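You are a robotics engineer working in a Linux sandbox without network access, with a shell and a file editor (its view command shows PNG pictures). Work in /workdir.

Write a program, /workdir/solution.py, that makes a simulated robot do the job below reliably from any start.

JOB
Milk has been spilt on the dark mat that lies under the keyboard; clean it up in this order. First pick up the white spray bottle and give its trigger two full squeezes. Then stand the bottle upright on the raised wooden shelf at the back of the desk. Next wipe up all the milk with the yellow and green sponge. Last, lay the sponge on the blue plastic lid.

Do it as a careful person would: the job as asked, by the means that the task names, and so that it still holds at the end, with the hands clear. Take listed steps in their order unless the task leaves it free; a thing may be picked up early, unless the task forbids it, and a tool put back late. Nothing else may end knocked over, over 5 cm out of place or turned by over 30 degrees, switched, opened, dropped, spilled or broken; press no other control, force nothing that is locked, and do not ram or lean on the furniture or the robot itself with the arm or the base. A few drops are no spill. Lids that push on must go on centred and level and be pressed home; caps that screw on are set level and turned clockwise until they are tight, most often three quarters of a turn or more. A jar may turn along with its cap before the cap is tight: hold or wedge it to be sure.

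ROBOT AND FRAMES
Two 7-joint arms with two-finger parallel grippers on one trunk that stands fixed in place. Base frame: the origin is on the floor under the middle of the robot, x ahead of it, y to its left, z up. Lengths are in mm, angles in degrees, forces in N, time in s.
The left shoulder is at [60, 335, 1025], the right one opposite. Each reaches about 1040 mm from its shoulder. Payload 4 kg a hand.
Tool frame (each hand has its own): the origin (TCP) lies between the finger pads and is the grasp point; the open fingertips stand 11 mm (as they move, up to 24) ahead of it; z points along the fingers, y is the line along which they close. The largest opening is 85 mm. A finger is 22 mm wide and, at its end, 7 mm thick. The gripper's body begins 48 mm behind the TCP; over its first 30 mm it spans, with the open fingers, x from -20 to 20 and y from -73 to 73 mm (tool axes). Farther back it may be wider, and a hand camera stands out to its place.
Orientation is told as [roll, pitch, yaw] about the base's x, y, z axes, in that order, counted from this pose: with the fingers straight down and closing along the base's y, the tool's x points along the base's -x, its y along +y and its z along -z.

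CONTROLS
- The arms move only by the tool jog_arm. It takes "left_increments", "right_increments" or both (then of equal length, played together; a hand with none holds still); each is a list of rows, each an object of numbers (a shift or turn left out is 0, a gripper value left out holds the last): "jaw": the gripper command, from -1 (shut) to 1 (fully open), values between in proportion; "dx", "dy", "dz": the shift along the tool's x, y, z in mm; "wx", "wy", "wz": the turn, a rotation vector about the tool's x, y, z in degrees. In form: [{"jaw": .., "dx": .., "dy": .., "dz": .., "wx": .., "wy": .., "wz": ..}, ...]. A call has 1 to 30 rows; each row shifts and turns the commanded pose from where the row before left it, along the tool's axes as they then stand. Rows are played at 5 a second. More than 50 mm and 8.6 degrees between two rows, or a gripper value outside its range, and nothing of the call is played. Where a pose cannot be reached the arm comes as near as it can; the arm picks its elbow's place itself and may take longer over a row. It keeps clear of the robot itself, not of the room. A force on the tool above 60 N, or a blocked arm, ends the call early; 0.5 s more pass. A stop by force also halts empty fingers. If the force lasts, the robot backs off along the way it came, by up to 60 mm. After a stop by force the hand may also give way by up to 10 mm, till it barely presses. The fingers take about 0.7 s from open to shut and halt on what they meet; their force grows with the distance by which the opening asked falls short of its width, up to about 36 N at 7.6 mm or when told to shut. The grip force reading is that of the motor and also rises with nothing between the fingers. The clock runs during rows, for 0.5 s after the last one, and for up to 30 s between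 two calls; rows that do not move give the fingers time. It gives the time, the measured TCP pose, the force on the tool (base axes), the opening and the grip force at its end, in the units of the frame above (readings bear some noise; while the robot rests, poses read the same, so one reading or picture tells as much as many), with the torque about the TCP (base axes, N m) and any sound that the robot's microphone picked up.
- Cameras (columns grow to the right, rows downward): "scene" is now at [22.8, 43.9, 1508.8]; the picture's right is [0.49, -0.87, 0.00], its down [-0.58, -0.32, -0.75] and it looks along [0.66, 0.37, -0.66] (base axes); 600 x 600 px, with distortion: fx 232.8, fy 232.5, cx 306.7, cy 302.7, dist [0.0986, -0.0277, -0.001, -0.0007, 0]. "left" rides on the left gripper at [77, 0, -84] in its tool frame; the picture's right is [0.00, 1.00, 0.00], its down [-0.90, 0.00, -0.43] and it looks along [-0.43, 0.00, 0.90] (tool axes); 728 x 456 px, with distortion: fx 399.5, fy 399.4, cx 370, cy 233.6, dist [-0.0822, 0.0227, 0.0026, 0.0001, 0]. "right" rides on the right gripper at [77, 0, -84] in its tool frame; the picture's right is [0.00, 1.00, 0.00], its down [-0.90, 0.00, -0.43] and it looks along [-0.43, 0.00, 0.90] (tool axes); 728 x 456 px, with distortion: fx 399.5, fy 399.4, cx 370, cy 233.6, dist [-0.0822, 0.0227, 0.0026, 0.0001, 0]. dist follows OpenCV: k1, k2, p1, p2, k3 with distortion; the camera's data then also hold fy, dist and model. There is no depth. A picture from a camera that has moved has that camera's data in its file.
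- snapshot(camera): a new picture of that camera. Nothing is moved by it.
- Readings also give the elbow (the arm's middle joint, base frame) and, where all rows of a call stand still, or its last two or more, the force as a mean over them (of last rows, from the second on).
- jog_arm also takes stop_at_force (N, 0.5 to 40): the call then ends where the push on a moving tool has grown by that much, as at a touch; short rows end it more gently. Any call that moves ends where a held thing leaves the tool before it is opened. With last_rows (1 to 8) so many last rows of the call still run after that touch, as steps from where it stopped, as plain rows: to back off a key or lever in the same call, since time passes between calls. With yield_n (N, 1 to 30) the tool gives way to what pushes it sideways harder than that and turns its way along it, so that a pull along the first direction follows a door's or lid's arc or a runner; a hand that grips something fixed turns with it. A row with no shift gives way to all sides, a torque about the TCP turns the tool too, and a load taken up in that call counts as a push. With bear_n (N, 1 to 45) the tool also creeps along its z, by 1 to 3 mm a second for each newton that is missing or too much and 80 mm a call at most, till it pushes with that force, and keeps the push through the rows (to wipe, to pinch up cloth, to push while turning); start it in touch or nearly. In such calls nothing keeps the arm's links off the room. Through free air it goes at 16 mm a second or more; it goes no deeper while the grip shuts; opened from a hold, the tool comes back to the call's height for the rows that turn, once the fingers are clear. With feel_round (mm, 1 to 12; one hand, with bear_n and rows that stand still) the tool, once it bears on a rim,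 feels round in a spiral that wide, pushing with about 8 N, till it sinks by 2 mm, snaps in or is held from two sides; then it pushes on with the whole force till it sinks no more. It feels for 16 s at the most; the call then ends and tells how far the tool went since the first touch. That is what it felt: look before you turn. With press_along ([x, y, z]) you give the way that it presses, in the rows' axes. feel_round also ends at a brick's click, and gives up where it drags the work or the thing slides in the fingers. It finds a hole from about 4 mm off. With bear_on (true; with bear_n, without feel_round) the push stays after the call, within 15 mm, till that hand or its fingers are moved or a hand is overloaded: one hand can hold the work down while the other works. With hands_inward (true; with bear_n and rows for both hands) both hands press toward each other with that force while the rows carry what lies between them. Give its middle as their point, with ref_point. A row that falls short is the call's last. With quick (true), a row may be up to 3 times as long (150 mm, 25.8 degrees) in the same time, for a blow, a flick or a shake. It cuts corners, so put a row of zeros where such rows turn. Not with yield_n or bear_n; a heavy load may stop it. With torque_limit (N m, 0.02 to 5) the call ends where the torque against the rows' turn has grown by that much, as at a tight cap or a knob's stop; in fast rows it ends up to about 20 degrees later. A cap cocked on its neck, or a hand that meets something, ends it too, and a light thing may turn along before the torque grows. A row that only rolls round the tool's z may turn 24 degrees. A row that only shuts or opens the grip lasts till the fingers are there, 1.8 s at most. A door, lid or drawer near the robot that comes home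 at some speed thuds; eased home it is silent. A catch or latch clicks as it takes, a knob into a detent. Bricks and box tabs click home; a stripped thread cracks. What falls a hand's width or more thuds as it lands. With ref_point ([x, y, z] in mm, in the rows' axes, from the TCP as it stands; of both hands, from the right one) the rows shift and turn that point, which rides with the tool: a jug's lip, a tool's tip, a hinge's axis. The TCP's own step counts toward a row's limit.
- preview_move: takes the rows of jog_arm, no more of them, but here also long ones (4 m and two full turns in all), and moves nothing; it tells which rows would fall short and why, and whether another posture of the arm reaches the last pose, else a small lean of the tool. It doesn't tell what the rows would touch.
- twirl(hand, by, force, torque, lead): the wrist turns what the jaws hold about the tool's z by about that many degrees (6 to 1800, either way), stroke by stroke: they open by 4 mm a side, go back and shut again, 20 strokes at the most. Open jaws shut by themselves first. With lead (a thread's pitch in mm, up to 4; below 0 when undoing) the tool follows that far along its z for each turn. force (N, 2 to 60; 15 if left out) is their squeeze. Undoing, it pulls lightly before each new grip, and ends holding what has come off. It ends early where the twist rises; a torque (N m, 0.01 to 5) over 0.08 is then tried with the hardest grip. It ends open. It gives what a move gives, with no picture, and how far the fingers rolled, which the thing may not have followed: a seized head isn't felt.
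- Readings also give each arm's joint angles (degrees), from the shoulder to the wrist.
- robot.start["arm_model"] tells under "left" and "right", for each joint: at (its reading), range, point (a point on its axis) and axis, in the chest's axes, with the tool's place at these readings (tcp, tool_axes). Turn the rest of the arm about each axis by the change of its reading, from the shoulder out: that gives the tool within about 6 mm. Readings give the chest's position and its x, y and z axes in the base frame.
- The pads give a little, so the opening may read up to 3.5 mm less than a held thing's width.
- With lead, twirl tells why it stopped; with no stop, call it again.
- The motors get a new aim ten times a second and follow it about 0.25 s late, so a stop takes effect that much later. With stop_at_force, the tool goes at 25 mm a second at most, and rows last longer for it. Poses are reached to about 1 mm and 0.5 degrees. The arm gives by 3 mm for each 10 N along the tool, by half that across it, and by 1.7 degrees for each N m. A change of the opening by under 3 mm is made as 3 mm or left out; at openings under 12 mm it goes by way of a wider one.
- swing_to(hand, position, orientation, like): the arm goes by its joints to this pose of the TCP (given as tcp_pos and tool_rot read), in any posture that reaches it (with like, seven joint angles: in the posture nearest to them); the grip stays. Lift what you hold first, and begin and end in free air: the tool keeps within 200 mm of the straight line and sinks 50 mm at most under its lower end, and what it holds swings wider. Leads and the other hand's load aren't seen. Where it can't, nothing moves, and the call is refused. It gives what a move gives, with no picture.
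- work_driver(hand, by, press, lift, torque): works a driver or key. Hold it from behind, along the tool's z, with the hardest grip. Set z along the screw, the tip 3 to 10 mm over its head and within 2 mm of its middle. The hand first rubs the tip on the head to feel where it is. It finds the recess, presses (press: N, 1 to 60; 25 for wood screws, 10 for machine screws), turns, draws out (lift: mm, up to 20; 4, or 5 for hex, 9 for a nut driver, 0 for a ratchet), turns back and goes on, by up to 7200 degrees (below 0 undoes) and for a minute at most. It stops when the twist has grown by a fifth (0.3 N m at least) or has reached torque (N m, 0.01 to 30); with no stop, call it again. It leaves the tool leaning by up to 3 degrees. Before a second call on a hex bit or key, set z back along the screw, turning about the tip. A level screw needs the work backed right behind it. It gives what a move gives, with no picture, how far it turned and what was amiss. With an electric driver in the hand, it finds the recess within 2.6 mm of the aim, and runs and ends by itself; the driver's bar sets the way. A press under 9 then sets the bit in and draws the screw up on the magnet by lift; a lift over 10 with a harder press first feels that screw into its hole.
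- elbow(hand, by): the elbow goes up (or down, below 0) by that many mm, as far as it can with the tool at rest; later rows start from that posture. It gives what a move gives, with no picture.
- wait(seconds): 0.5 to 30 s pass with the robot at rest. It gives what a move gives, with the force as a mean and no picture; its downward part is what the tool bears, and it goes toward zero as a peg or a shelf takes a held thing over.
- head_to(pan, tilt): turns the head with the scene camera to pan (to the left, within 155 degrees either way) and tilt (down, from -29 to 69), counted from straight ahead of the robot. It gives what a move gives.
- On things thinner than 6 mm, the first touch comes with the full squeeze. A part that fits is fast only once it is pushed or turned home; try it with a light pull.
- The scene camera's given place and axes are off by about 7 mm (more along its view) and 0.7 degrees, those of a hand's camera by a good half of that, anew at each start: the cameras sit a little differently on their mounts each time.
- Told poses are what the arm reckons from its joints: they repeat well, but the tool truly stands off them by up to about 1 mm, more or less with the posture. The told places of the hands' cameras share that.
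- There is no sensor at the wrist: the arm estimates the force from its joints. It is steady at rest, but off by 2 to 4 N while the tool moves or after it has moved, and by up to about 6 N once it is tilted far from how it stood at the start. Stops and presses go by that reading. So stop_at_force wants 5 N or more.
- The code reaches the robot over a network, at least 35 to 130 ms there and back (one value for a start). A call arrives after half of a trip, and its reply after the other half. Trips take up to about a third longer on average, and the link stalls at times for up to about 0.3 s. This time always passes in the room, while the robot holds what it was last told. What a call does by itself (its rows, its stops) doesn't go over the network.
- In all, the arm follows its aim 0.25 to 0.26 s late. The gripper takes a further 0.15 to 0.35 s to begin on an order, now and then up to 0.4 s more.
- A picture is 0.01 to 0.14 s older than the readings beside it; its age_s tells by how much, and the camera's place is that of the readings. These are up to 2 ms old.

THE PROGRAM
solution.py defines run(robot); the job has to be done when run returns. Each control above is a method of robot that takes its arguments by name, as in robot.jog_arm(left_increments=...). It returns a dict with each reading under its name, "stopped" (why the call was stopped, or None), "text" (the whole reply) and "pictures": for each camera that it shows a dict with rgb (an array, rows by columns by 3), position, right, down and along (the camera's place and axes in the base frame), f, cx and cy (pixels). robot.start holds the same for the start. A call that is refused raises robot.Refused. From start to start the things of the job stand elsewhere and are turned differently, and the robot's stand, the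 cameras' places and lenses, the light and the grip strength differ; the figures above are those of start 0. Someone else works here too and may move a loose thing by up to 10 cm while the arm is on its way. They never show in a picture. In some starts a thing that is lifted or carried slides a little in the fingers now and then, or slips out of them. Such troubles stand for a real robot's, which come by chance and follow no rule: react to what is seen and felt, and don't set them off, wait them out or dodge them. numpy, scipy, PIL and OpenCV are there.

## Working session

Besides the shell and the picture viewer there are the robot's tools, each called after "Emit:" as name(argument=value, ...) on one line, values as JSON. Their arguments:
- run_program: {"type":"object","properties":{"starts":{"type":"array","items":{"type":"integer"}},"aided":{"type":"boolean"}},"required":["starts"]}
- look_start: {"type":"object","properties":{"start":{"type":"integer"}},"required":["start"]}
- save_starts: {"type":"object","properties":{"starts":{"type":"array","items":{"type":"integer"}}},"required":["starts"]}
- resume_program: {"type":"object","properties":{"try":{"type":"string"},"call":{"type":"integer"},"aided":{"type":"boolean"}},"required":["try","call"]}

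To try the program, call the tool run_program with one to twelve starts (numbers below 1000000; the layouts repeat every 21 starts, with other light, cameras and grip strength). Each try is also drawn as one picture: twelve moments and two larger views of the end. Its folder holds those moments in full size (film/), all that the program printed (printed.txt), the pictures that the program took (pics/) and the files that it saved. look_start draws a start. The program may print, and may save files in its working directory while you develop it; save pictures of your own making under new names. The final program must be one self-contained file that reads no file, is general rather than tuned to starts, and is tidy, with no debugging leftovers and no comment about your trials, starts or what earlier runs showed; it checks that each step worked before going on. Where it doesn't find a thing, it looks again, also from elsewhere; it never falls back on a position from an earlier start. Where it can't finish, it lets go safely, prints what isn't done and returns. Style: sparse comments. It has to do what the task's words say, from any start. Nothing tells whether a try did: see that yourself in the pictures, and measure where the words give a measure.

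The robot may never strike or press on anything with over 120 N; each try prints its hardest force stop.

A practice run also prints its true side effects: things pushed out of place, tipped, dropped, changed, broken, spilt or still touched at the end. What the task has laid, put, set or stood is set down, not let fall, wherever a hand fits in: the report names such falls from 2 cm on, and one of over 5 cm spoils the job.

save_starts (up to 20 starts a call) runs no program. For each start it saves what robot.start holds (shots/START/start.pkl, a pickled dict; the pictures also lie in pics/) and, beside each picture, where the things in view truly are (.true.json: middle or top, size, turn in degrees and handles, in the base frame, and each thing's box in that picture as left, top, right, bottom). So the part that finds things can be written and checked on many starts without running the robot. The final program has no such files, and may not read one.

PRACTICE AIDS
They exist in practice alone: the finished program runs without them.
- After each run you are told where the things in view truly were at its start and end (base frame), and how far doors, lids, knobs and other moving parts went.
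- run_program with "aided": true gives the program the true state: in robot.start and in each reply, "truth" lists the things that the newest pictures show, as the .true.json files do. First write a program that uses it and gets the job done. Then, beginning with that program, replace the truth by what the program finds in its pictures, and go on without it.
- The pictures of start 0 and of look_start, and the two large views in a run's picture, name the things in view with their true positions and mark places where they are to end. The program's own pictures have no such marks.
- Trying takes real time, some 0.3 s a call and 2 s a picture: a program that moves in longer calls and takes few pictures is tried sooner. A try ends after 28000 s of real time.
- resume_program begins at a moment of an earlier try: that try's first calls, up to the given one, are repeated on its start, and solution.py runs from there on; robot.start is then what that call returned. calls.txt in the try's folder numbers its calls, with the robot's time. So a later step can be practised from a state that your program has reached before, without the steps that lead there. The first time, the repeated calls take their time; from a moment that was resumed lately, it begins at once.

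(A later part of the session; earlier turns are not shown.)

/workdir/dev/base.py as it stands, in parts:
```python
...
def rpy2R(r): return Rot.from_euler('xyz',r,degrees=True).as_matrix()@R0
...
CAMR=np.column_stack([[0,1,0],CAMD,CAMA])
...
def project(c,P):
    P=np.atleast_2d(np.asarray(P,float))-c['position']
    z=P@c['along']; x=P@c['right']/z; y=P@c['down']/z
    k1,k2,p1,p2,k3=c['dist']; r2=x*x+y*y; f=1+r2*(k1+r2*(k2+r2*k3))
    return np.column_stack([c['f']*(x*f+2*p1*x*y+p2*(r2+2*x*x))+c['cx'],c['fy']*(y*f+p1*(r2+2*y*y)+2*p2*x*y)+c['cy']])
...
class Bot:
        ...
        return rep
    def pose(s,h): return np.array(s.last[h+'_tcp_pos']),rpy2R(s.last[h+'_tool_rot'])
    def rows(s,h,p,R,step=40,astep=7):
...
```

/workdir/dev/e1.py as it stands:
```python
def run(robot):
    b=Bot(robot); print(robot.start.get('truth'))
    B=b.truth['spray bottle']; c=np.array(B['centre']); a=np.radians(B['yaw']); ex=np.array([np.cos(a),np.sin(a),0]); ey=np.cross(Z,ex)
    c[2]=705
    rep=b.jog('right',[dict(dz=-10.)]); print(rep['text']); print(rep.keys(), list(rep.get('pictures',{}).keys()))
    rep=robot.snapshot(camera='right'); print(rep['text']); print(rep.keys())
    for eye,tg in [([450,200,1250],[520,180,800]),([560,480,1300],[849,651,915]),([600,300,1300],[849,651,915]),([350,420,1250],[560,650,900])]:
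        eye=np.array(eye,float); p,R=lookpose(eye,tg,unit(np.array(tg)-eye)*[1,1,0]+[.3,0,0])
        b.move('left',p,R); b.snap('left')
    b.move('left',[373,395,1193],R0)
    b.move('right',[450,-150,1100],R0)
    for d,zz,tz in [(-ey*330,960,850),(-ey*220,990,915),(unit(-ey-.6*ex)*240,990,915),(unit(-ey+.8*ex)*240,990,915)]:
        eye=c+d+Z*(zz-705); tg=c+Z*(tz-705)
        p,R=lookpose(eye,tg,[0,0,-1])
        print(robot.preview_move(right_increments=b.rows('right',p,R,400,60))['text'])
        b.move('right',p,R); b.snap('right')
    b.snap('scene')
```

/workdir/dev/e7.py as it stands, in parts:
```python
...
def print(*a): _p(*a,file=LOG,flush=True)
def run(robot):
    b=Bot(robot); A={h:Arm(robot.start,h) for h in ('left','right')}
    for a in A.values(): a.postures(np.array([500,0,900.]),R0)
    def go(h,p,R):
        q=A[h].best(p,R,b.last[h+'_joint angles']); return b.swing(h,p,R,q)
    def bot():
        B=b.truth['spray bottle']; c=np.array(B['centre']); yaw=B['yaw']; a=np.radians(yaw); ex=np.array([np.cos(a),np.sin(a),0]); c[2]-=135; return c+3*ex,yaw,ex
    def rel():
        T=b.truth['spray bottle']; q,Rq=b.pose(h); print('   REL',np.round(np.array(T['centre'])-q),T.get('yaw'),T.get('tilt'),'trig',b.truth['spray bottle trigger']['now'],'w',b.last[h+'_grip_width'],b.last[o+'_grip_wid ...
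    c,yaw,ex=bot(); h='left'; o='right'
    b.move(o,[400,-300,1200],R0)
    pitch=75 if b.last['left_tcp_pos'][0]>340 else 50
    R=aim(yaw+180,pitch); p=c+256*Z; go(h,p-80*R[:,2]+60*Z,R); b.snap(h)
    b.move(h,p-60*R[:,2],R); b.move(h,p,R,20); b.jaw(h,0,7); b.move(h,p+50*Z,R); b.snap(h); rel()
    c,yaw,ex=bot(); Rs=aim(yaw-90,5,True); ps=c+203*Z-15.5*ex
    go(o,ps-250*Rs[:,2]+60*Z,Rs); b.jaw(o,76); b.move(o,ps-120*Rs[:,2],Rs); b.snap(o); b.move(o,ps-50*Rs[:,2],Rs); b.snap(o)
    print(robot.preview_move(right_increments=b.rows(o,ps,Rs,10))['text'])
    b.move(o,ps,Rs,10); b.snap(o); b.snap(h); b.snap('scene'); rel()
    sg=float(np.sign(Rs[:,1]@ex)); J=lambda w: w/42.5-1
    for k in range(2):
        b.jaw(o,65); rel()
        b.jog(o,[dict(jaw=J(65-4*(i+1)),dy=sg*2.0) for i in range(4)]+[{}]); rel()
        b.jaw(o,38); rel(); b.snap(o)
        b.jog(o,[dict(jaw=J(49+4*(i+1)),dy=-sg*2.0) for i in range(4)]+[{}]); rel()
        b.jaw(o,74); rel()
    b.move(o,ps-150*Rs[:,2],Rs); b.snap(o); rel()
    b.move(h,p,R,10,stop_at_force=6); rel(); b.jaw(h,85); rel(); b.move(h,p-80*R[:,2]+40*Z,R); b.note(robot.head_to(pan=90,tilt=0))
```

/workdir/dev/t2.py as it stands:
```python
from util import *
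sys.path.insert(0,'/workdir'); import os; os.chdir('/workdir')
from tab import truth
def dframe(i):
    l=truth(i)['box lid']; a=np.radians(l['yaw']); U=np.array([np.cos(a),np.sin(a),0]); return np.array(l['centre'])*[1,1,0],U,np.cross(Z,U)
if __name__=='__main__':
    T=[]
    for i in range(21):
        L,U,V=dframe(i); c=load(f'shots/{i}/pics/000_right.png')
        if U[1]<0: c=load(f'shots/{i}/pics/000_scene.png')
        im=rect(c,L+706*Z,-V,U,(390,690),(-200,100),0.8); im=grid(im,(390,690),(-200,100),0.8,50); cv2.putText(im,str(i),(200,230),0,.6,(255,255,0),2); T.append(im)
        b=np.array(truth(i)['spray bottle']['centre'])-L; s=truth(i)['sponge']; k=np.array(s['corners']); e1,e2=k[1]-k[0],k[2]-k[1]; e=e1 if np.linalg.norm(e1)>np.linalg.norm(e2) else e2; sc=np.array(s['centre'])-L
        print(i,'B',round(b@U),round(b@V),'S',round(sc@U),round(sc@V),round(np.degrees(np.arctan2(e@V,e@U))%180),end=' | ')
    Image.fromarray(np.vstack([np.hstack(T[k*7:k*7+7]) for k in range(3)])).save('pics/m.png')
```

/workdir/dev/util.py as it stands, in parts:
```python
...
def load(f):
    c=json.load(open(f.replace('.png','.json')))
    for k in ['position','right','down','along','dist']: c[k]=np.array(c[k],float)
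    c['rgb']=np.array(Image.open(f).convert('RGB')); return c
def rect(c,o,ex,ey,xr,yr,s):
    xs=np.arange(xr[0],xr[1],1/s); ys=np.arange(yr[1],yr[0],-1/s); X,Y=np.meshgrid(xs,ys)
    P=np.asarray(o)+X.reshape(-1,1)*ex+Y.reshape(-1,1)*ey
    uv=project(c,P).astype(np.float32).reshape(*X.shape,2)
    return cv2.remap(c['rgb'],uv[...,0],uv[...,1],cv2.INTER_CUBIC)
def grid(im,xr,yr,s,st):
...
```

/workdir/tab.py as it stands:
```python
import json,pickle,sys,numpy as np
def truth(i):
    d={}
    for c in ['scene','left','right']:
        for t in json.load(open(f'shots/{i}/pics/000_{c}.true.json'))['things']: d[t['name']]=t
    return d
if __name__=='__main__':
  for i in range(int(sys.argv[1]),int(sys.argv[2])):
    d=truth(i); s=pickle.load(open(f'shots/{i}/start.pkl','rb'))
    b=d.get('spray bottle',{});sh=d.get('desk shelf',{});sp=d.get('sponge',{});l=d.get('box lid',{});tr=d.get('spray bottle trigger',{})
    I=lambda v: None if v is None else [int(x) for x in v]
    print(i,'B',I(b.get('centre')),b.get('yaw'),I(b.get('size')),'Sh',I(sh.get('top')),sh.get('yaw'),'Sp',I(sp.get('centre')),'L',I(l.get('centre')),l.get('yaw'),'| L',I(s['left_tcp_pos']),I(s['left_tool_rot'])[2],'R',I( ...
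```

View /workdir/pics/m.png

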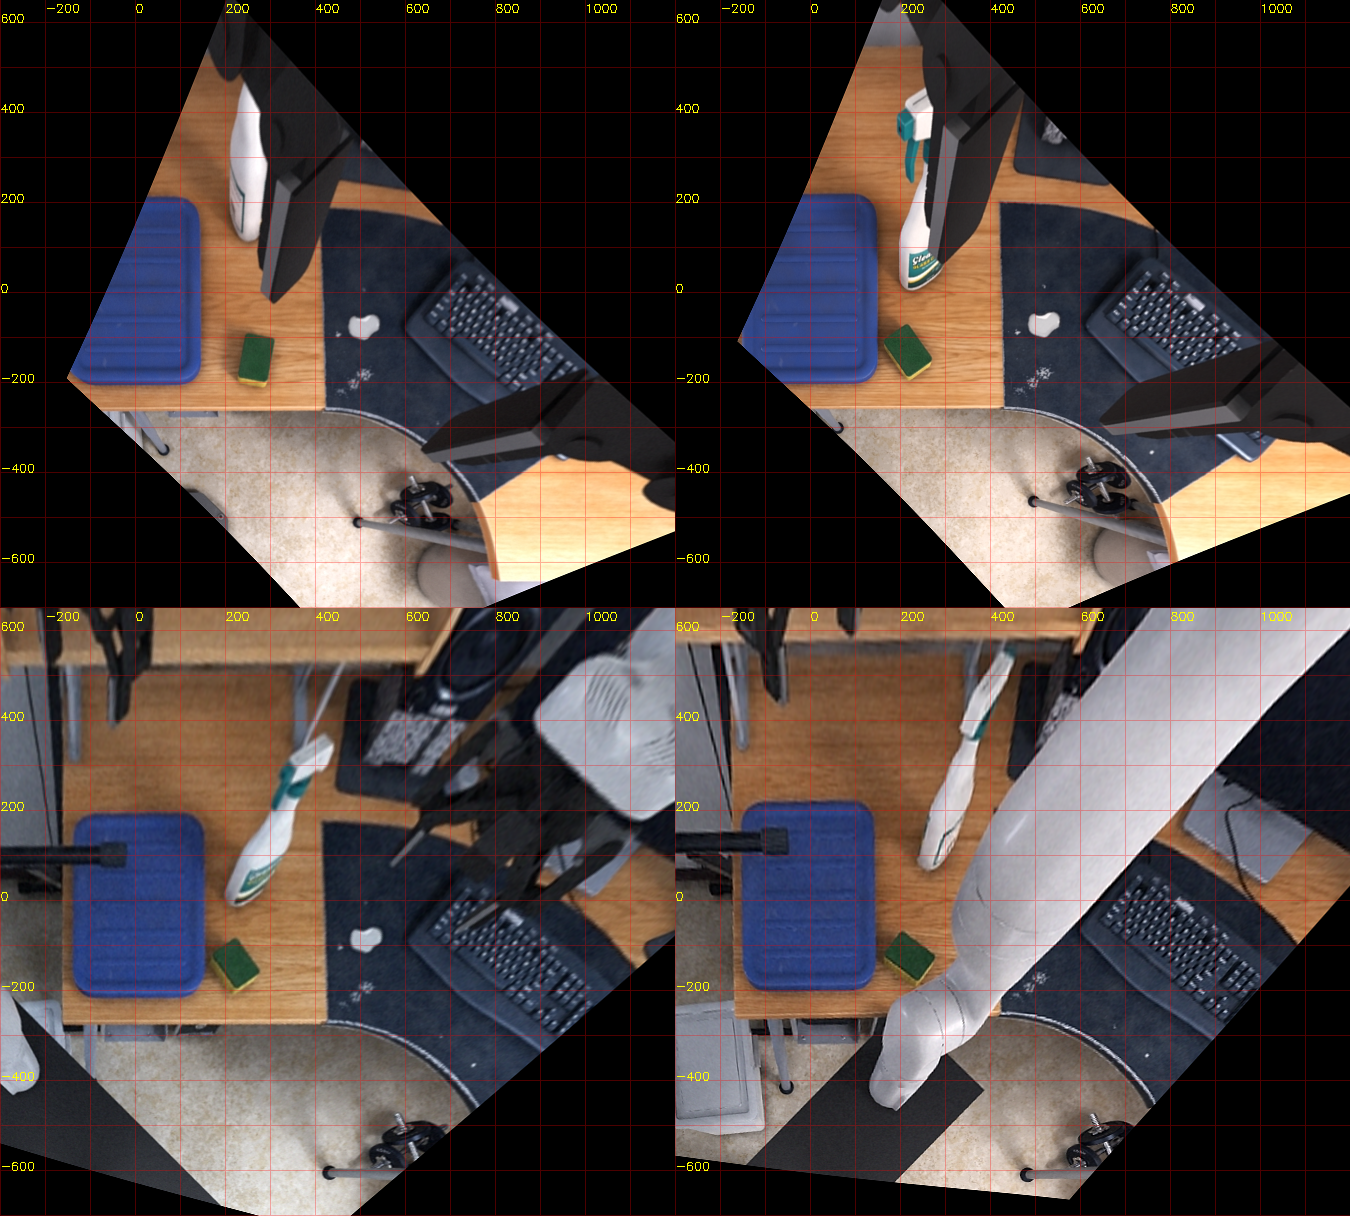

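```bash
cd /workdir/dev && python3 - <<'E'
from t2 import *
import collections
S=collections.defaultdict(list)
for i in range(40):
    L,U,V=dframe(i); T=truth(i); D=lambda u,v,z: L+u*U+v*V+z*Z
    B=np.array(T['spray bottle']['centre']); sp=np.array(T['sponge']['centre'])
    for cam in ('scene','left','right'):
        c=load(f'shots/{i}/pics/000_{cam}.png'); hsv=cv2.cvtColor(cv2.GaussianBlur(c['rgb'],(0,0),0.8),cv2.COLOR_RGB2HSV_FULL).astype(float)*[360/256,1/255,1]
        def px(P,r=2):
            if (P-c['position'])@c['along']<50: return None
            x,y=np.round(project(c,P)[0]).astype(int)
            if not(r<x<hsv.shape[1]-r and r<y<hsv.shape[0]-r): return None
            return hsv[y-r:y+r+1,x-r:x+r+1].reshape(-1,3)
        def add(n,P,r=1,sel=None):
            a=px(P,r)
            if a is None: return
            if sel is not None: a=a[sel(a)]
            if len(a)>2: S[n+('S' if cam=='scene' else 'H')].append(np.median(a,0))
        for p in ((-120,-60),(100,-80),(-100,80)): add('lid',D(*p,728),2,lambda a:(a[:,1]>.25)&(a[:,0]>190)&(a[:,0]<270))
        for p in ((-230,0),(230,0),(-50,-390),(-230,-150)): add('wood',D(*p,705),1,lambda a:(a[:,1]>.2)&(a[:,0]<60))
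        for p in ((100,-500),(0,-460),(-200,-600)): add('mat',D(*p,705),2,lambda a:(a[:,2]<120)&(a[:,0]>150)&(a[:,0]<300))
        for p in ((-330,-300),(-330,-450)): add('floor',D(*p,705),3,lambda a:(a[:,2]>70)&(a[:,0]<80))
        add('green',sp*[1,1,0]+737*Z,2,lambda a:(a[:,0]>70)&(a[:,0]<170))
        add('yellow',sp,25,lambda a:(a[:,0]>44)&(a[:,0]<66)&(a[:,1]>.45))
        add('teal',B*[1,1,0]+919*Z,6,lambda a:(a[:,0]>150)&(a[:,0]<205)&(a[:,1]>.25))
        add('white',B*[1,1,0]+840*Z,1,lambda a:(a[:,2]>70))
        add('milk',D(-72,-505,707),1,lambda a:(a[:,2]>70))
for k in sorted(S):
    a=np.array(S[k]); print(k.ljust(8),len(a),'H',np.round(np.percentile(a[:,0],[0,5,50,95,100])),'S',np.round(np.percentile(a[:,1],[0,5,50,95,100]),2),'V',np.round(np.percentile(a[:,2],[0,5,50,95,100])))
E
cd /workdir && python3 - <<'E'
import sys; sys.path.insert(0,'dev')
from util import *
ims=[]
for f in ['shots/0/pics/000_right.png','shots/7/pics/000_right.png','shots/12/pics/000_left.png','runs/009_start19/pics/004_left.png']:
    c=load(f); ims.append(cv2.resize(c['rgb'][260:456,120:300],None,fx=2.2,fy=2.2,interpolation=cv2.INTER_CUBIC))
Image.fromarray(np.hstack(ims)).save('pics/m.png')
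E
```

```text
floorH   126 H [ 6. 18. 32. 42. 68.] S [0.02 0.05 0.12 0.21 0.25] V [ 77.  95. 157. 225. 254.]
floorS   73 H [18. 22. 30. 34. 39.] S [0.02 0.07 0.14 0.24 0.25] V [ 83.  91. 106. 127. 206.]
greenH   69 H [127. 134. 139. 145. 148.] S [0.18 0.41 0.49 0.54 0.55] V [45. 56. 73. 89. 96.]
greenS   37 H [129. 132. 141. 152. 163.] S [0.28 0.4  0.47 0.52 0.56] V [55. 59. 68. 79. 79.]
lidH     223 H [224. 224. 225. 226. 229.] S [0.53 0.58 0.62 0.66 0.69] V [ 88. 108. 131. 153. 166.]
lidS     120 H [222. 224. 225. 226. 228.] S [0.56 0.6  0.64 0.67 0.74] V [ 92. 102. 120. 139. 151.]
matH     201 H [188. 214. 218. 240. 300.] S [0.03 0.1  0.39 0.5  0.81] V [ 22.  40.  56.  79. 117.]
matS     110 H [210. 214. 218. 222. 224.] S [0.09 0.3  0.4  0.51 0.57] V [29. 40. 51. 63. 70.]
milkH    56 H [  8. 201. 212. 234. 321.] S [0.01 0.02 0.08 0.15 0.18] V [ 82. 124. 202. 239. 252.]
milkS    39 H [ 15. 197. 215. 282. 300.] S [0.   0.02 0.08 0.22 0.31] V [100. 132. 188. 209. 222.]
tealH    38 H [184. 185. 188. 195. 204.] S [0.25 0.55 0.75 0.8  0.8 ] V [ 20.  65.  98. 124. 144.]
tealS    39 H [180. 183. 188. 191. 197.] S [0.3  0.39 0.54 0.64 0.65] V [ 72.  72.  96. 116. 131.]
whiteH   63 H [  0.   0. 222. 299. 340.] S [0.   0.   0.05 0.13 0.15] V [ 74. 119. 215. 255. 255.]
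whiteS   40 H [  6.  13. 218. 300. 340.] S [0.   0.01 0.05 0.13 0.29] V [166. 190. 215. 240. 255.]
woodH    260 H [15. 25. 28. 31. 34.] S [0.31 0.47 0.54 0.6  0.65] V [ 72. 115. 181. 222. 253.]
woodS    134 H [17. 22. 28. 31. 42.] S [0.31 0.42 0.53 0.59 0.62] V [ 97. 118. 169. 193. 203.]
yellowH  71 H [46. 46. 48. 50. 53.] S [0.47 0.48 0.53 0.57 0.59] V [ 46.  80. 157. 214. 238.]
yellowS  38 H [46. 48. 48. 51. 52.] S [0.47 0.47 0.49 0.52 0.54] V [ 79.  86. 130. 182. 219.]
```

View /workdir/pics/m.png

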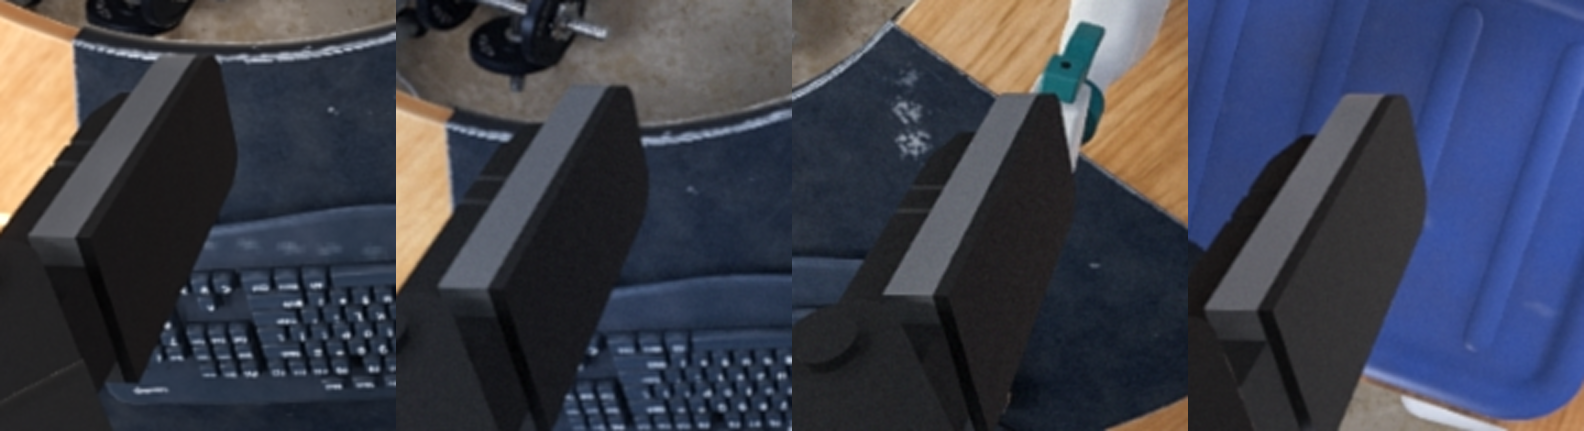

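```bash
cd /workdir/dev && cat > t3.py <<'E'
from t2 import *
import pickle
from scipy.ndimage import map_coordinates, gaussian_filter
from scipy.optimize import minimize
def edges(yi,yo,z0,z1,x=11.):
    P=[];Q=[]
    for s in (1,-1):
        for z in np.linspace(z0+2,z1-2,14):
            P+=[[x,s*(yi+.6),z],[x,s*(yo-.6),z]]; Q+=[[x,s*(yi-.6),z],[x,s*(yo+.6),z]]
        for y in np.linspace(yi+1,yo-1,5):
            P+=[[x,s*y,z0+.7],[x,s*y,z1-.8]]; Q+=[[x,s*y,z0-.7],[x,s*y,z1+.8]]
    return np.array(P),np.array(Q)
def score(c,g,p,R,P,Q,D):
    def val(X):
        W=(X[None]-D[:,None]).reshape(-1,3)@R.T+p; uv=project(c,W); return map_coordinates(g,uv[:,::-1].T,order=1,mode='nearest').reshape(len(D),-1)
    return np.minimum(np.abs(val(P)-val(Q)),.6).mean(1)
def calib(c,p,R,geo):
    g=gaussian_filter(np.log(c['rgb'].astype(float)+12),(.8,.8,0)).mean(2); P,Q=edges(*geo); d=np.zeros(3)
    for st,n in ((1,9),(.25,4)):
        a=np.arange(-n,n+1)*st; D=d+np.stack(np.meshgrid(a,a,a),-1).reshape(-1,3); s=score(c,g,p,R,P,Q,D); d=D[s.argmax()]
    return d,s.max(),g
if __name__=='__main__':
  data=[]
  for i in range(40):
    st=pickle.load(open(f'shots/{i}/start.pkl','rb'))
    for h in ('left','right'): data.append((load(f'shots/{i}/pics/000_{h}.png'),np.array(st[h+'_tcp_pos']),rpy2R(st[h+'_tool_rot'])))
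  geo=np.array([44.3,50.5,-26,11.])
  for it in range(3):
    out=[calib(c,p,R,geo) for c,p,R in data]; D=np.array([o[0] for o in out]); print(geo,'mean',D.mean(0).round(2),'sd',D.std(0).round(2),'max',np.abs(D).max(0),'score',np.percentile([o[1] for o in out],[0,5,50]).round(2))
    f=lambda g_: -np.mean([score(c,o[2],p,R,*edges(*g_),o[0][None])[0] for (c,p,R),o in zip(data,out)])
    geo=minimize(f,geo,method='Nelder-Mead',options=dict(initial_simplex=geo+np.vstack([np.zeros(4),np.eye(4)*.5]),maxfev=80)).x.round(2)
  acc=0
  for (c,p,R),o in zip(data,out):
    acc=acc+rect(c,p+R@(np.array([11,0,0])-o[0]),R[:,1],R[:,2],(-70,70),(-40,25),8).astype(float)
  Image.fromarray(grid(np.clip(acc/80*1.5,0,255).astype(np.uint8),(-70,70),(-40,25),8,10)).save('pics/m.png')
E
python3 t3.py
```

```text
[ 44.3  50.5 -26.   11. ] mean [ 3.42  0.61 -3.08] sd [2.86 3.05 3.97] max [9.   7.75 9.75] score [0.31 0.39 0.44]
[ 44.93  50.21 -25.95  10.76] mean [ 2.06 -0.07 -1.68] sd [2.53 2.81 4.  ] max [8.   8.25 9.25] score [0.36 0.41 0.49]
[ 45.02  50.24 -25.86   9.49] mean [ 1.63 -0.22 -1.42] sd [2.53 2.52 4.16] max [ 7.75  6.5  10.  ] score [0.37 0.42 0.51]
```

View /workdir/pics/m.png

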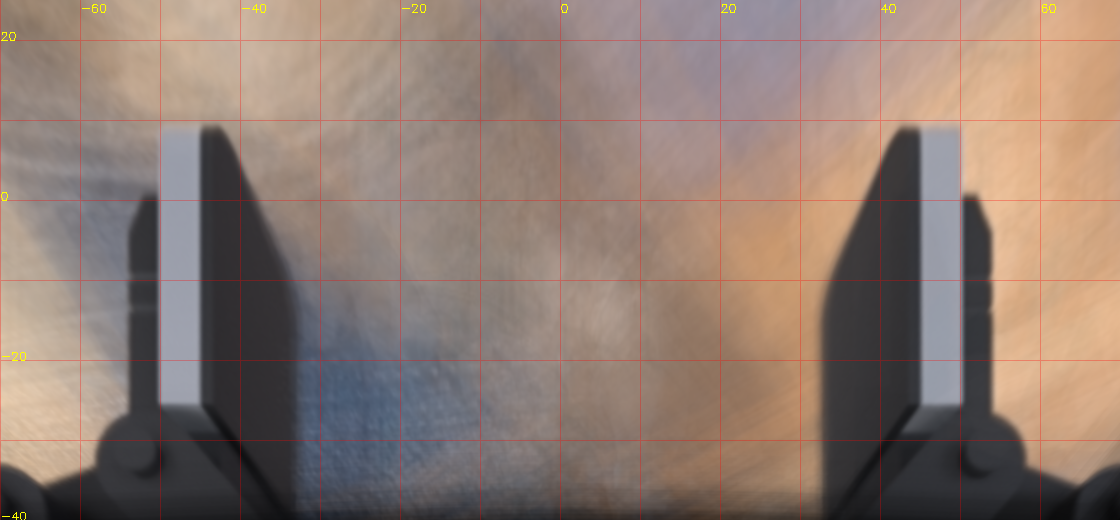

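```bash
mkdir -p /workdir/src && cd /workdir/src && cat > a_geometry.py <<'E'
"""Squeeze the spray bottle twice, shelve it, wipe up the milk and lay the sponge on the lid.

Poses are 4 x 4 matrices in the base frame, in mm. The desk's frame has x toward the
desk's back and y to its left; the bottle's frame has x from its nozzle to its tail.
"""
import itertools
from collections import namedtuple

import cv2
import numpy as np
from scipy.ndimage import map_coordinates
from scipy.spatial.transform import Rotation

DESK_Z, LID_Z, SHELF_Z = 705, 728, 915


class Trouble(Exception):
    """A step cannot go on as it was planned."""


# ---------------------------------------------------------------- poses

def shift(x=0.0, y=0.0, z=0.0):
    pose = np.eye(4)
    pose[:3, 3] = x, y, z
    return pose


def turn(axes, angles):
    pose = np.eye(4)
    pose[:3, :3] = Rotation.from_euler(axes, angles, degrees=True).as_matrix()
    return pose


FINGERS_DOWN = turn('y', 180)


def aim(heading, pitch):
    """Tool orientation with the fingers pitched below the heading and the camera on top."""
    return turn('z', heading) @ turn('y', pitch + 90) @ turn('z', 180)


def apply(pose, points):
    return np.asarray(points, float) @ pose[:3, :3].T + pose[:3, 3]


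def bearing(start, end):
    return np.degrees(np.arctan2(end[1] - start[1], end[0] - start[0]))


def heading_of(pose):
    return bearing((0, 0), pose[:2, 0])


def wrap(angle):
    return (angle + 180) % 360 - 180


def rotation_vector(a, b):
    return Rotation.from_matrix(a[:3, :3].T @ b[:3, :3]).as_rotvec(degrees=True)


def gap(a, b):
    """Distance and angle between two poses."""
    return np.linalg.norm(a[:3, 3] - b[:3, 3]), np.linalg.norm(rotation_vector(a, b))


def raised(pose, height):
    return shift(z=height) @ pose


def backed(pose, distance):
    return pose @ shift(z=-distance)


def subdivide(start, route, step, angle):
    poses = []
    for end in route:
        distance, swing = gap(start, end)
        count = max(1, int(np.ceil(max(distance / step, swing / angle))))
        parts = np.arange(1, count + 1)[:, None] / count
        leg = np.tile(np.eye(4), (count, 1, 1))
        leg[:, :3, :3] = start[:3, :3] @ Rotation.from_rotvec(
            parts * rotation_vector(start, end), degrees=True).as_matrix()
        leg[:, :3, 3] = start[:3, 3] + parts * (end[:3, 3] - start[:3, 3])
        poses.extend(leg)
        start = end
    return poses


E
cat > b_vision.py <<'E'
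# ---------------------------------------------------------------- shapes

def cuboid(xs, ys, zs):
    return np.array(list(itertools.product(xs, ys, zs)), float)


def oval(*rings):
    """Points on level ellipses, each given as (half length, half width, height)."""
    t = np.linspace(0, 2 * np.pi, 16, endpoint=False)
    return np.array([(a * np.cos(k), b * np.sin(k), z) for a, b, z in rings for k in t])


def slab(outline, half_width):
    return np.array([(x, y, z) for x, z in outline for y in (-half_width, half_width)], float)


def rounded(length, width, radius, zs):
    corners = cuboid((radius - length / 2, length / 2 - radius),
                     (radius - width / 2, width / 2 - radius), [0])
    return np.vstack([corner + oval(*[(radius, radius, z) for z in zs]) for corner in corners])


# A thing is a list of convex parts with their paints, the paint that it is known by,
# and the ways in which it can rest, the usual one first.
Thing = namedtuple('Thing', 'name parts mark rests')

BOTTLE = Thing('bottle', [
    (oval((48, 26, 1), (52, 29, 10), (52, 29, 98)), 'label'),
    (oval((52, 29, 98), (45, 27, 120), (19, 17, 168)), 'white'),
    (oval((19, 17, 168), (14, 14, 181)), 'white'),
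    (oval((14, 14, 181), (14, 14, 204)), 'white'),
    (oval((16.5, 16.5, 204), (16.5, 16.5, 224)), 'teal'),
    (oval((10.5, 10.5, 224), (10.5, 10.5, 236)), 'teal'),
    (slab([(-45, 243), (-45, 268), (-38, 270), (15, 270), (24, 262), (20, 235), (-25, 236)], 12.5),
     'white'),
    (slab([(20, 235), (24, 262), (41, 246), (41, 228), (34, 223)], 12.5), 'white'),
    (cuboid((-59, -45), (-8, 8), (250, 266)), 'teal'),
    (slab([(-39, 242), (-30, 238), (-40, 220), (-47, 220)], 6), 'teal'),
    (slab([(-47, 220), (-40, 220), (-42, 199), (-47, 199)], 6), 'teal'),
], 'teal', [shift(), shift(z=29) @ turn('x', 90), shift(z=29) @ turn('x', -90)])

SPONGE = Thing('sponge', [
    (rounded(90, 60, 6, (0, 24)), 'yellow'),
    (rounded(90, 60, 6, (24, 32)), 'green'),
], 'green', [shift(), shift(z=32) @ turn('x', 180), shift(y=16, z=30) @ turn('x', 90)])

LID = Thing('lid', [(rounded(400, 290, 40, (4, 20)), 'blue')], 'blue', [shift()])

# Borders of the bare wood of desk and shelf: two ends, and the way to the wooden side.
WOOD_EDGES = [
    ((-252, -410, DESK_Z), (-252, 170, DESK_Z), (1, 0, 0)),
    ((-245, 175, DESK_Z), (300, 175, DESK_Z), (0, -1, 0)),
    ((-245, -416, DESK_Z), (190, -416, DESK_Z), (0, 1, 0)),
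    ((200, -425, DESK_Z), (192, -560, DESK_Z), (1, 0, 0)),
    ((555, -440, 1003), (555, 230, 1003), (0, 0, -1)),
    ((400, 250, 1003), (555, 250, 1003), (0, -1, 0)),
    ((400, -458, 1003), (555, -458, 1003), (0, 1, 0)),
]
BARE_MAT = [(185, -428), (175, -600), (135, -740), (100, -740), (-72, -588), (-260, -760),
            (-350, -700), (-290, -610), (-250, -520), (-238, -428)]


# ---------------------------------------------------------------- vision

class View:
    """An undistorted picture with its camera and, for each paint, the evidence per pixel."""

    def __init__(self, picture, correction=(0, 0, 0)):
        self.lens = np.array([[picture['f'], 0, picture['cx']],
                              [0, picture.get('fy', picture['f']), picture['cy']], [0, 0, 1]])
        self.axes = np.column_stack([picture['right'], picture['down'], picture['along']])
        self.eye = np.asarray(picture['position'], float) + correction
        distortion = np.asarray(picture.get('dist', np.zeros(5)), float)
        rgb = np.ascontiguousarray(picture['rgb'], np.uint8)
        self.rgb = cv2.GaussianBlur(cv2.undistort(rgb, self.lens, distortion), (0, 0), 0.7)
        self.open = cv2.undistort(np.full(rgb.shape[:2], 255, np.uint8), self.lens, distortion) > 250
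        hue, sat, val = np.moveaxis(
            cv2.cvtColor(self.rgb.astype(np.float32) / 255, cv2.COLOR_RGB2HSV), 2, 0)

        def tint(low, high, least_sat, least_val):
            return (hue > low) & (hue < high) & (sat > least_sat) & (val > least_val)

        teal, green = tint(168, 203, 0.33, 0.13), tint(85, 166, 0.22, 0.1)
        yellow, blue = tint(42, 85, 0.36, 0.15), tint(212, 240, 0.48, 0.27)
        self.wood = tint(12, 40, 0.36, 0.22)
        white = (sat < 0.24) & (val > 0.42)
        dark = (val < 0.3) & ~teal & ~green & ~yellow
        self.paint = {'teal': teal, 'green': green, 'yellow': yellow, 'blue': blue,
                      'white': white, 'label': white | teal}
        self.evidence = {
            'teal': np.where(teal, 4.0, np.where(dark, -0.4, -4.0)),
            'white': np.where(white, 1.0, np.where(dark, -0.1, np.where(teal, -4.0, -1.0))),
            'label': np.where(white | teal, 0.7, np.where(self.wood | blue, -0.7, -0.1)),
            'green': np.where(green, 1.0, np.where(dark | yellow, -0.1, -1.0)),
            'yellow': np.where(yellow, 1.0, np.where(dark | green, -0.1, -1.0)),
            'blue': np.where(blue, 1.0, np.where(self.wood, -1.0, -0.05)),
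        }

    def project(self, points):
        local = (points - self.eye) @ self.axes
        return (local @ self.lens[:2].T) / np.maximum(local[..., 2:], 1.0), local[..., 2]

    def sample(self, image, points):
        pixels, depth = self.project(points)
        values = map_coordinates(image.astype(np.float32), np.moveaxis(pixels[..., ::-1], -1, 0),
                                 order=1)
        return values * (depth > 1)

    def at_height(self, pixel, height):
        ray = self.axes @ np.linalg.solve(self.lens, [*pixel, 1])
        return self.eye + ray * (height - self.eye[2]) / min(ray[2], -1e-6)

    def hide(self, points):
        """Leave out whatever lies behind the hull of these points."""
        pixels, depth = self.project(points)
        if depth.min() > 1:
            cover = np.zeros(self.open.shape, np.uint8)
            cv2.fillConvexPoly(cover, cv2.convexHull(pixels.astype(np.int32)), 1)
            self.open &= cover == 0

    def render(self, thing, pose):
        """Yield, for each paint of the thing, a window of the picture and its mask in it."""
        drawn = [(*self.project(apply(pose, points)), paint) for points, paint in thing.parts]
        drawn = sorted((d for d in drawn if d[1].min() > 10), key=lambda d: -d[1].mean())
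        if not drawn:
            return
        pixels = np.vstack([d[0] for d in drawn])
        low = np.maximum(pixels.min(0), 0).astype(int)
        high = np.minimum(pixels.max(0) + 2, self.open.shape[::-1]).astype(int)
        if (high <= low).any():
            return
        window = np.s_[low[1]:high[1], low[0]:high[0]]
        paints = sorted({d[2] for d in drawn})
        labels = np.zeros((high - low)[::-1], np.uint8)
        for pixels, _, paint in drawn:
            hull = cv2.convexHull(np.round((pixels - low) * 8).astype(np.int32))
            cv2.fillConvexPoly(labels, hull, paints.index(paint) + 1, shift=3)
        labels *= self.open[window]
        for index, paint in enumerate(paints):
            yield paint, window, labels == index + 1


def match(views, thing, pose, paints=None):
    return sum(view.evidence[paint][window][mask].sum()
               for view in views for paint, window, mask in view.render(thing, pose)
               if paints is None or paint in paints)


def shows(view, thing, pose, least=25):
    """Whether the picture has the thing's paints where this pose puts them."""
    for paint, window, mask in view.render(thing, pose):
        found, expected = view.paint[paint][window][mask].sum(), mask.sum()
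        if paint == thing.mark and found >= max(least, 0.55 * expected):
            return match([view], thing, pose) > 0
    return False


def climb(score, pose, moves, sizes):
    """Improve a pose by trying each move, a function of pose and size, in both directions."""
    best = score(pose)
    for size in sizes:
        for _ in range(12):
            before = best
            for move, sign in itertools.product(moves, (1, -1)):
                trial = move(pose, sign * size)
                value = score(trial)
                if value > best:
                    pose, best = trial, value
            if best == before:
                break
    return pose, best


def level_moves(degrees_per_mm):
    def spin(pose, size):
        return shift(*pose[:3, 3]) @ turn('z', size * degrees_per_mm) @ shift(*-pose[:3, 3]) @ pose

    def slide(angle):
        return lambda pose, size: shift(size * np.cos(angle), size * np.sin(angle)) @ pose

    return [spin] + [slide(angle) for angle in np.radians([0, 45, 90, 135])]


def refine(views, thing, pose, sizes=(8, 4, 2, 1, 0.5)):
    return climb(lambda p: match(views, thing, p), pose, level_moves(1.5), sizes)


def search(views, thing, heights, allowed):
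    """The pose in which the thing, resting at one of the heights, fits the pictures best."""
    anchors = [points.mean(0) for points, paint in thing.parts if paint == thing.mark][:3]
    centres = []
    for view in views:
        marked = (view.paint[thing.mark] & view.open).astype(np.uint8)
        _, _, stats, middles = cv2.connectedComponentsWithStats(marked)
        largest = 1 + np.argsort(-stats[1:, cv2.CC_STAT_AREA])[:8]
        centres += [(view, middles[i]) for i in largest if stats[i, cv2.CC_STAT_AREA] >= 12]
    found = []
    for rest, height in itertools.product(thing.rests, heights):
        guesses = []
        for (view, pixel), anchor, yaw in itertools.product(centres, anchors, range(0, 360, 30)):
            pose = shift(z=height) @ turn('z', yaw) @ rest
            point = apply(pose, anchor)
            pose = shift(*view.at_height(pixel, point[2]) - point) @ pose
            if allowed(pose):
                guesses.append((match(views, thing, pose), pose))
        guesses.sort(key=lambda guess: -guess[0])
        found += [refine(views, thing, pose, (16, 8, 4)) for _, pose in guesses[:4]]
    for pose, _ in sorted(found, key=lambda fit: -fit[1])[:1]:
        pose, _ = refine(views, thing, pose)
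        if any(shows(view, thing, pose) for view in views):
            return pose
    return None


def fit_desk(views, lid):
    """Lay the borders of desk, mat and shelf on the pictures, starting from the lid."""
    inside, outside = [], []
    for start, end, inward in WOOD_EDGES:
        points = np.linspace(start, end, int(np.linalg.norm(np.subtract(end, start)) / 15))
        for offset in (4, 10, 25):
            inside.append(points + offset * np.array(inward))
            outside.append(points - offset * np.array(inward))
    pairs = np.stack([np.vstack(inside), np.vstack(outside)])

    def contrast(pose):
        points = apply(pose, pairs)
        total = 0
        for view in views:
            wood = view.sample(view.wood, points)
            total += ((wood[0] - wood[1]) * view.sample(view.open, points).min(0)).sum()
        return total / pairs.shape[1]

    heading = heading_of(lid)
    if abs(wrap(heading - bearing((0, 0), lid[:2, 3]))) > 90:
        heading += 180
    guesses = [shift(*lid[:2, 3]) @ turn('z', heading + yaw) @ shift(x, y) for x, y, yaw in
               itertools.product(range(-90, 91, 45), range(-90, 91, 45), range(-24, 25, 8))]
    fits = [climb(contrast, pose, level_moves(0.2), (16, 8, 4, 2))
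            for pose in sorted(guesses, key=contrast)[-3:]]
    desk, quality = max(fits, key=lambda fit: fit[1])
    return desk if quality > 0.3 else None


def mounting_error(view, tool):
    """How far a hand's camera sits off its told place, from the pale strips on its open fingers."""
    on, off = [], []
    for side in (1, -1):
        for z in np.linspace(-23, 9, 14):
            on += [(10, side * 45.6, z), (10, side * 49.6, z)]
            off += [(10, side * 44.4, z), (10, side * 50.8, z)]
        for y in np.linspace(46, 49.2, 5):
            on += [(10, side * y, -24), (10, side * y, 9.8)]
            off += [(10, side * y, -25.4), (10, side * y, 11.4)]
    shade = np.log(view.rgb + 12.0).mean(2)
    error = np.zeros(3)
    for steps in (np.arange(-12, 12.1), np.arange(-1, 1.1, 0.25)):
        trials = error + cuboid(steps, steps, steps)
        strip, beside = (view.sample(shade, apply(tool, np.array(points) - trials[:, None]))
                         for points in (on, off))
        sharpness = np.minimum(np.abs(strip - beside), 0.6).mean(1)
        error = trials[sharpness.argmax()]
    return error if sharpness.max() > 0.25 else np.zeros(3)


E
cd ../dev && cat > vt.py <<'E'
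import sys,json,glob,pickle,time,os
os.chdir('/workdir'); sys.path.insert(0,'/workdir')
exec(open('src/a_geometry.py').read()+open('src/b_vision.py').read())
from PIL import Image
from tab import truth
def load(f):
    c=json.load(open(f.replace('.png','.json'))); c['rgb']=np.array(Image.open(f).convert('RGB')); return c
def tp(st,h): return shift(*st[h+'_tcp_pos'])@turn('xyz',st[h+'_tool_rot'])@FINGERS_DOWN
def tbottle(t): return shift(t['centre'][0],t['centre'][1],t['centre'][2]-135)@turn('z',t['yaw'])@shift(3)
def tsponge(t):
    k=np.array(t['corners']); e1,e2=k[1]-k[0],k[2]-k[1]; e=e1 if np.linalg.norm(e1)>np.linalg.norm(e2) else e2
    return shift(t['centre'][0],t['centre'][1],t['centre'][2]-16)@turn('z',bearing((0,0),e))
def tdesk(t): return shift(*t['centre'][:2])@turn('z',t['yaw'])
def overlay(v,thing,pose,im=None,s=1):
    im=cv2.resize(v.rgb,None,fx=s,fy=s,interpolation=cv2.INTER_CUBIC) if im is None else im
    for pts,paint in thing.parts:
        px,d=v.project(apply(pose,pts))
        if d.min()>10: cv2.polylines(im,[cv2.convexHull(np.round(((px+.5)*s-.5)*8).astype(np.int32))],True,(255,0,0),1,cv2.LINE_AA,3)
    return im
def startviews(i):
    st=pickle.load(open(f'shots/{i}/start.pkl','rb')); V=[View(st['pictures']['scene'])]
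    for h in ('left','right'):
        T=tp(st,h); e=mounting_error(View(st['pictures'][h]),T); V.append(View(st['pictures'][h],T[:3,:3]@e))
    return V
def err(a,b,sym=360): return np.round(np.r_[(a-b)[:3,3],(heading_of(a)-heading_of(b)+sym/2)%sym-sym/2],1)
E
cat > t4.py <<'E'
exec(open('/workdir/dev/vt.py').read())
ims=[]
for i in (9,5,33):
    V=startviews(i); D=tdesk(truth(i)['box lid'])
    for v in V:
        im=v.rgb.copy()
        for a,b,_ in WOOD_EDGES:
            px,d=v.project(apply(D,[a,b]))
            if d.min()>10: cv2.line(im,*[tuple(np.round(p).astype(int)) for p in px],(255,0,0),1)
        px,d=v.project(apply(D,[(*p,706) for p in BARE_MAT])); cv2.polylines(im,[px.astype(np.int32)],True,(0,255,0),1)
        overlay(v,LID,D@shift(z=705),im); ims.append(cv2.resize(im[100:476] if im.shape[0]==600 else im,(600,376)))
Image.fromarray(np.vstack([np.hstack(ims[k*3:k*3+3]) for k in range(3)])).save('pics/m.png')
E
python3 t4.py
```

```text
(no output)
```

View /workdir/pics/m.png

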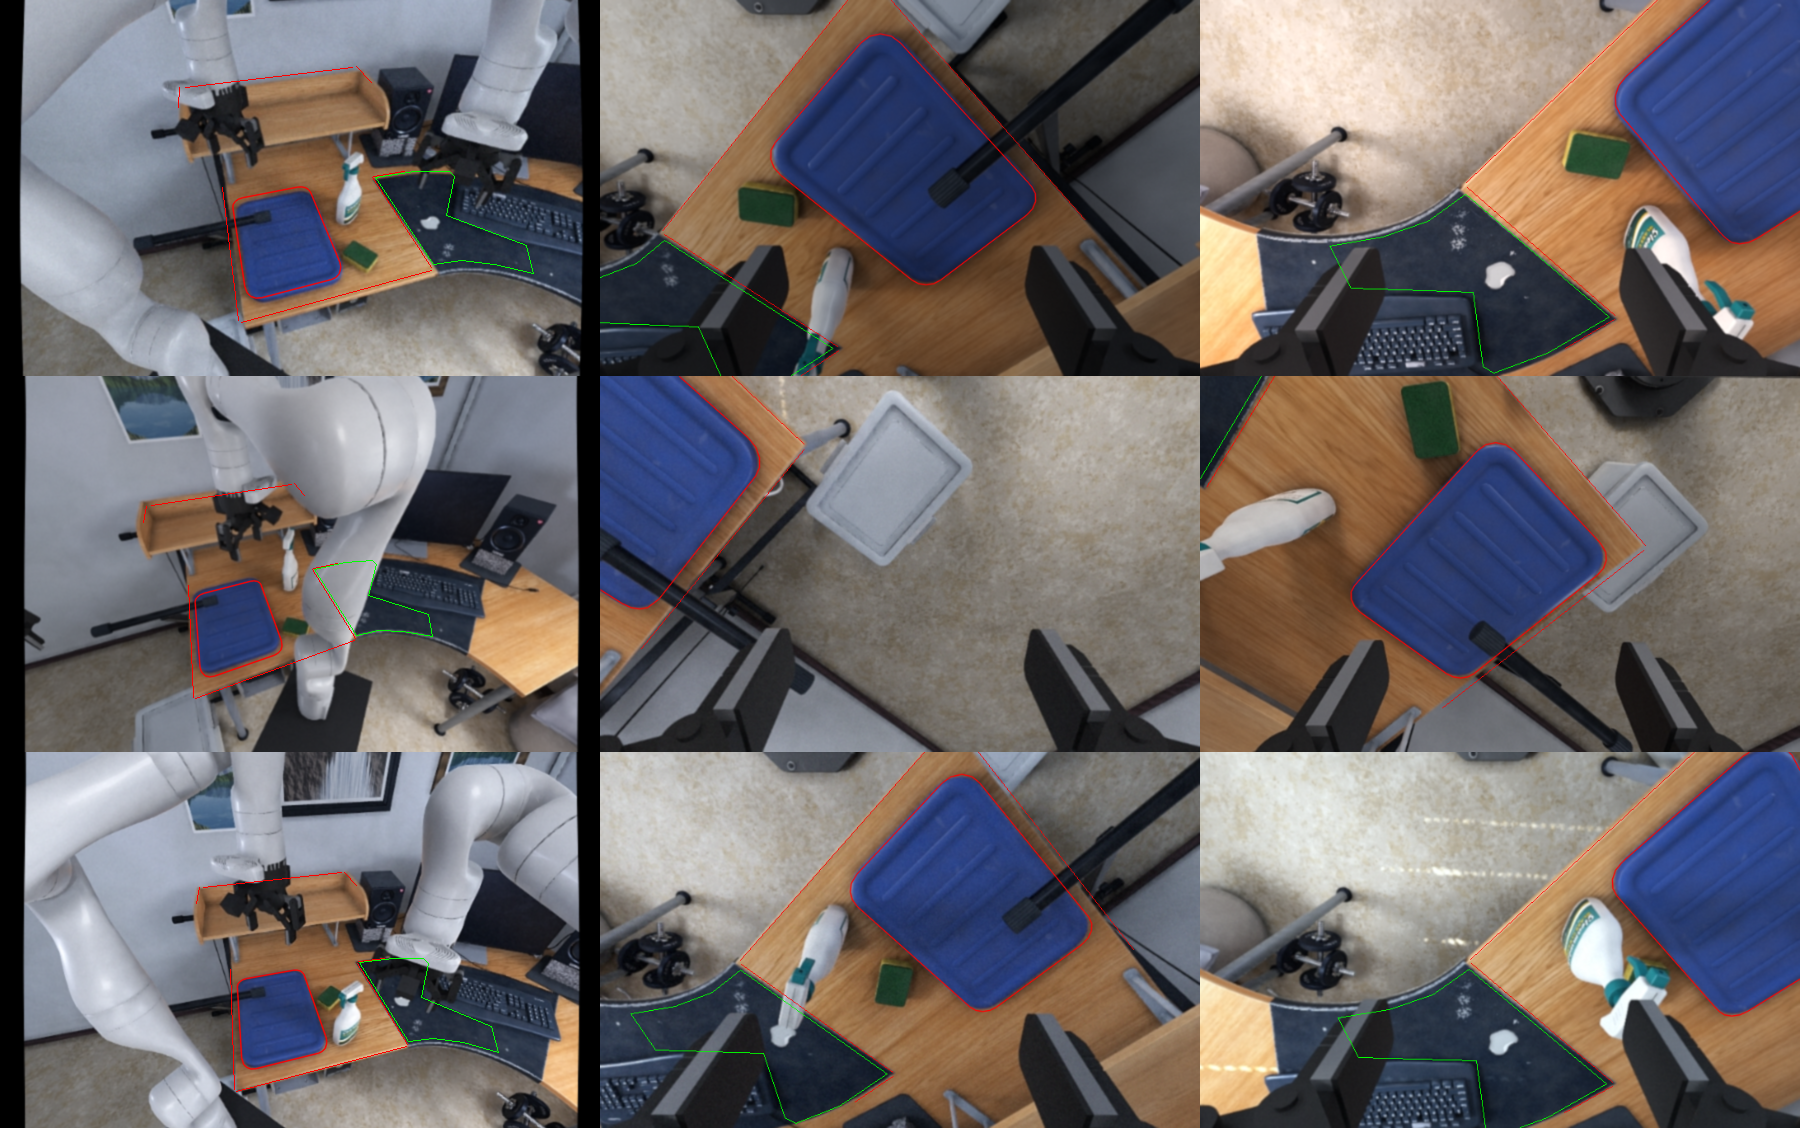

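```bash
cd /workdir/dev && cat > t5.py <<'E'
exec(open('/workdir/dev/vt.py').read())
data=[]
for i in range(40):
    D=tdesk(truth(i)['box lid'])
    for v in startviews(i): data.append((v.wood.astype(np.float32),v.open.astype(np.float32),v,D)); v.evidence=None
for a,b,w in WOOD_EDGES:
    a,b,w=map(np.array,(a,b,w)); best=[]
    O=np.arange(-30,31,3.); G=np.array([(x,y) for x in O for y in O])
    t=np.linspace(0,1,25)[None,:,None]
    P=(a+G[:,:1,None]*w)*(1-t)+(b+G[:,1:,None]*w)*t
    S=0
    for wood,op,v,D in data:
        for off in (4,9):
            X=apply(D,np.stack([P+off*w,P-off*w])); W=v.sample(wood,X); S=S+((W[0]-W[1])*v.sample(op,X).min(0)).mean(1)
    k=S.argmax(); print(a+G[k,0]*w,b+G[k,1]*w,round(S[k]/80,2))
E
python3 t5.py
cat > t6.py <<'E'
exec(open('/workdir/dev/vt.py').read())
import re
def rv(run,n,h):
    c0=load(f'runs/{run}/pics/000_{h}.png'); c=load(f'runs/{run}/pics/{n}_{h}.png')
    def tool(c):
        A=np.column_stack([c['right'],c['down'],c['along']]); CAMR=np.column_stack([[0,1,0],[-0.9024,0,-0.431],[-0.431,0,0.9024]])
        T=np.eye(4); T[:3,:3]=A@CAMR.T; T[:3,3]=np.array(c['position'])-T[:3,:3]@[77,0,-84]; return T
    e=mounting_error(View(c0),tool(c0)); return View(c,tool(c)[:3,:3]@e),e
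ims=[]
for run,n,h,dz in (('009_start19','004','left',0),('009_start19','017','right',50),('009_start1','015','right',50),('009_start1','004','left',0)):
    i=int(run.split('start')[1]); B=raised(tbottle(truth(i)['spray bottle']),dz); v,e=rv(run,n,h)
    P,s=refine([v],BOTTLE,B) if dz==0 else climb(lambda p:match([v],BOTTLE,p,['teal']),B,[lambda p,s:p@shift(s),lambda p,s:p@shift(z=s)],(2,1,.5))
    print(e,err(P,B),shows(v,BOTTLE,P)); ims.append(overlay(v,BOTTLE,P,s=1.5)[:,200:900])
Image.fromarray(np.vstack([np.hstack(ims[:2]),np.hstack(ims[2:])])).save('pics/m.png')
E
python3 t6.py
```

```text
[-252. -410.  705.] [-252.  170.  705.] 1.63
[-245.  169.  705.] [300. 169. 705.] 1.12
[-245. -422.  705.] [ 190. -413.  705.] 1.51
[ 203. -425.  705.] [ 192. -560.  705.] 1.22
[ 555. -440. 1012.] [ 555.  230. 1006.] 0.24
[ 400.  256. 1003.] [ 555.  253. 1003.] 0.25
[ 400. -467. 1003.] [ 555. -467. 1003.] 0.33
[-1.75  0.25  2.  ] [1.8 0.4 0.  0. ] True
[ 2.75  0.25 -5.  ] [ 0.9 -0.4  4.   0. ] True
[-5.   -1.75  6.5 ] [-2.3  1.   3.   0. ] True
[-2.5   4.5  -2.75] [-2.  -1.2  0.  -0.8] True
```

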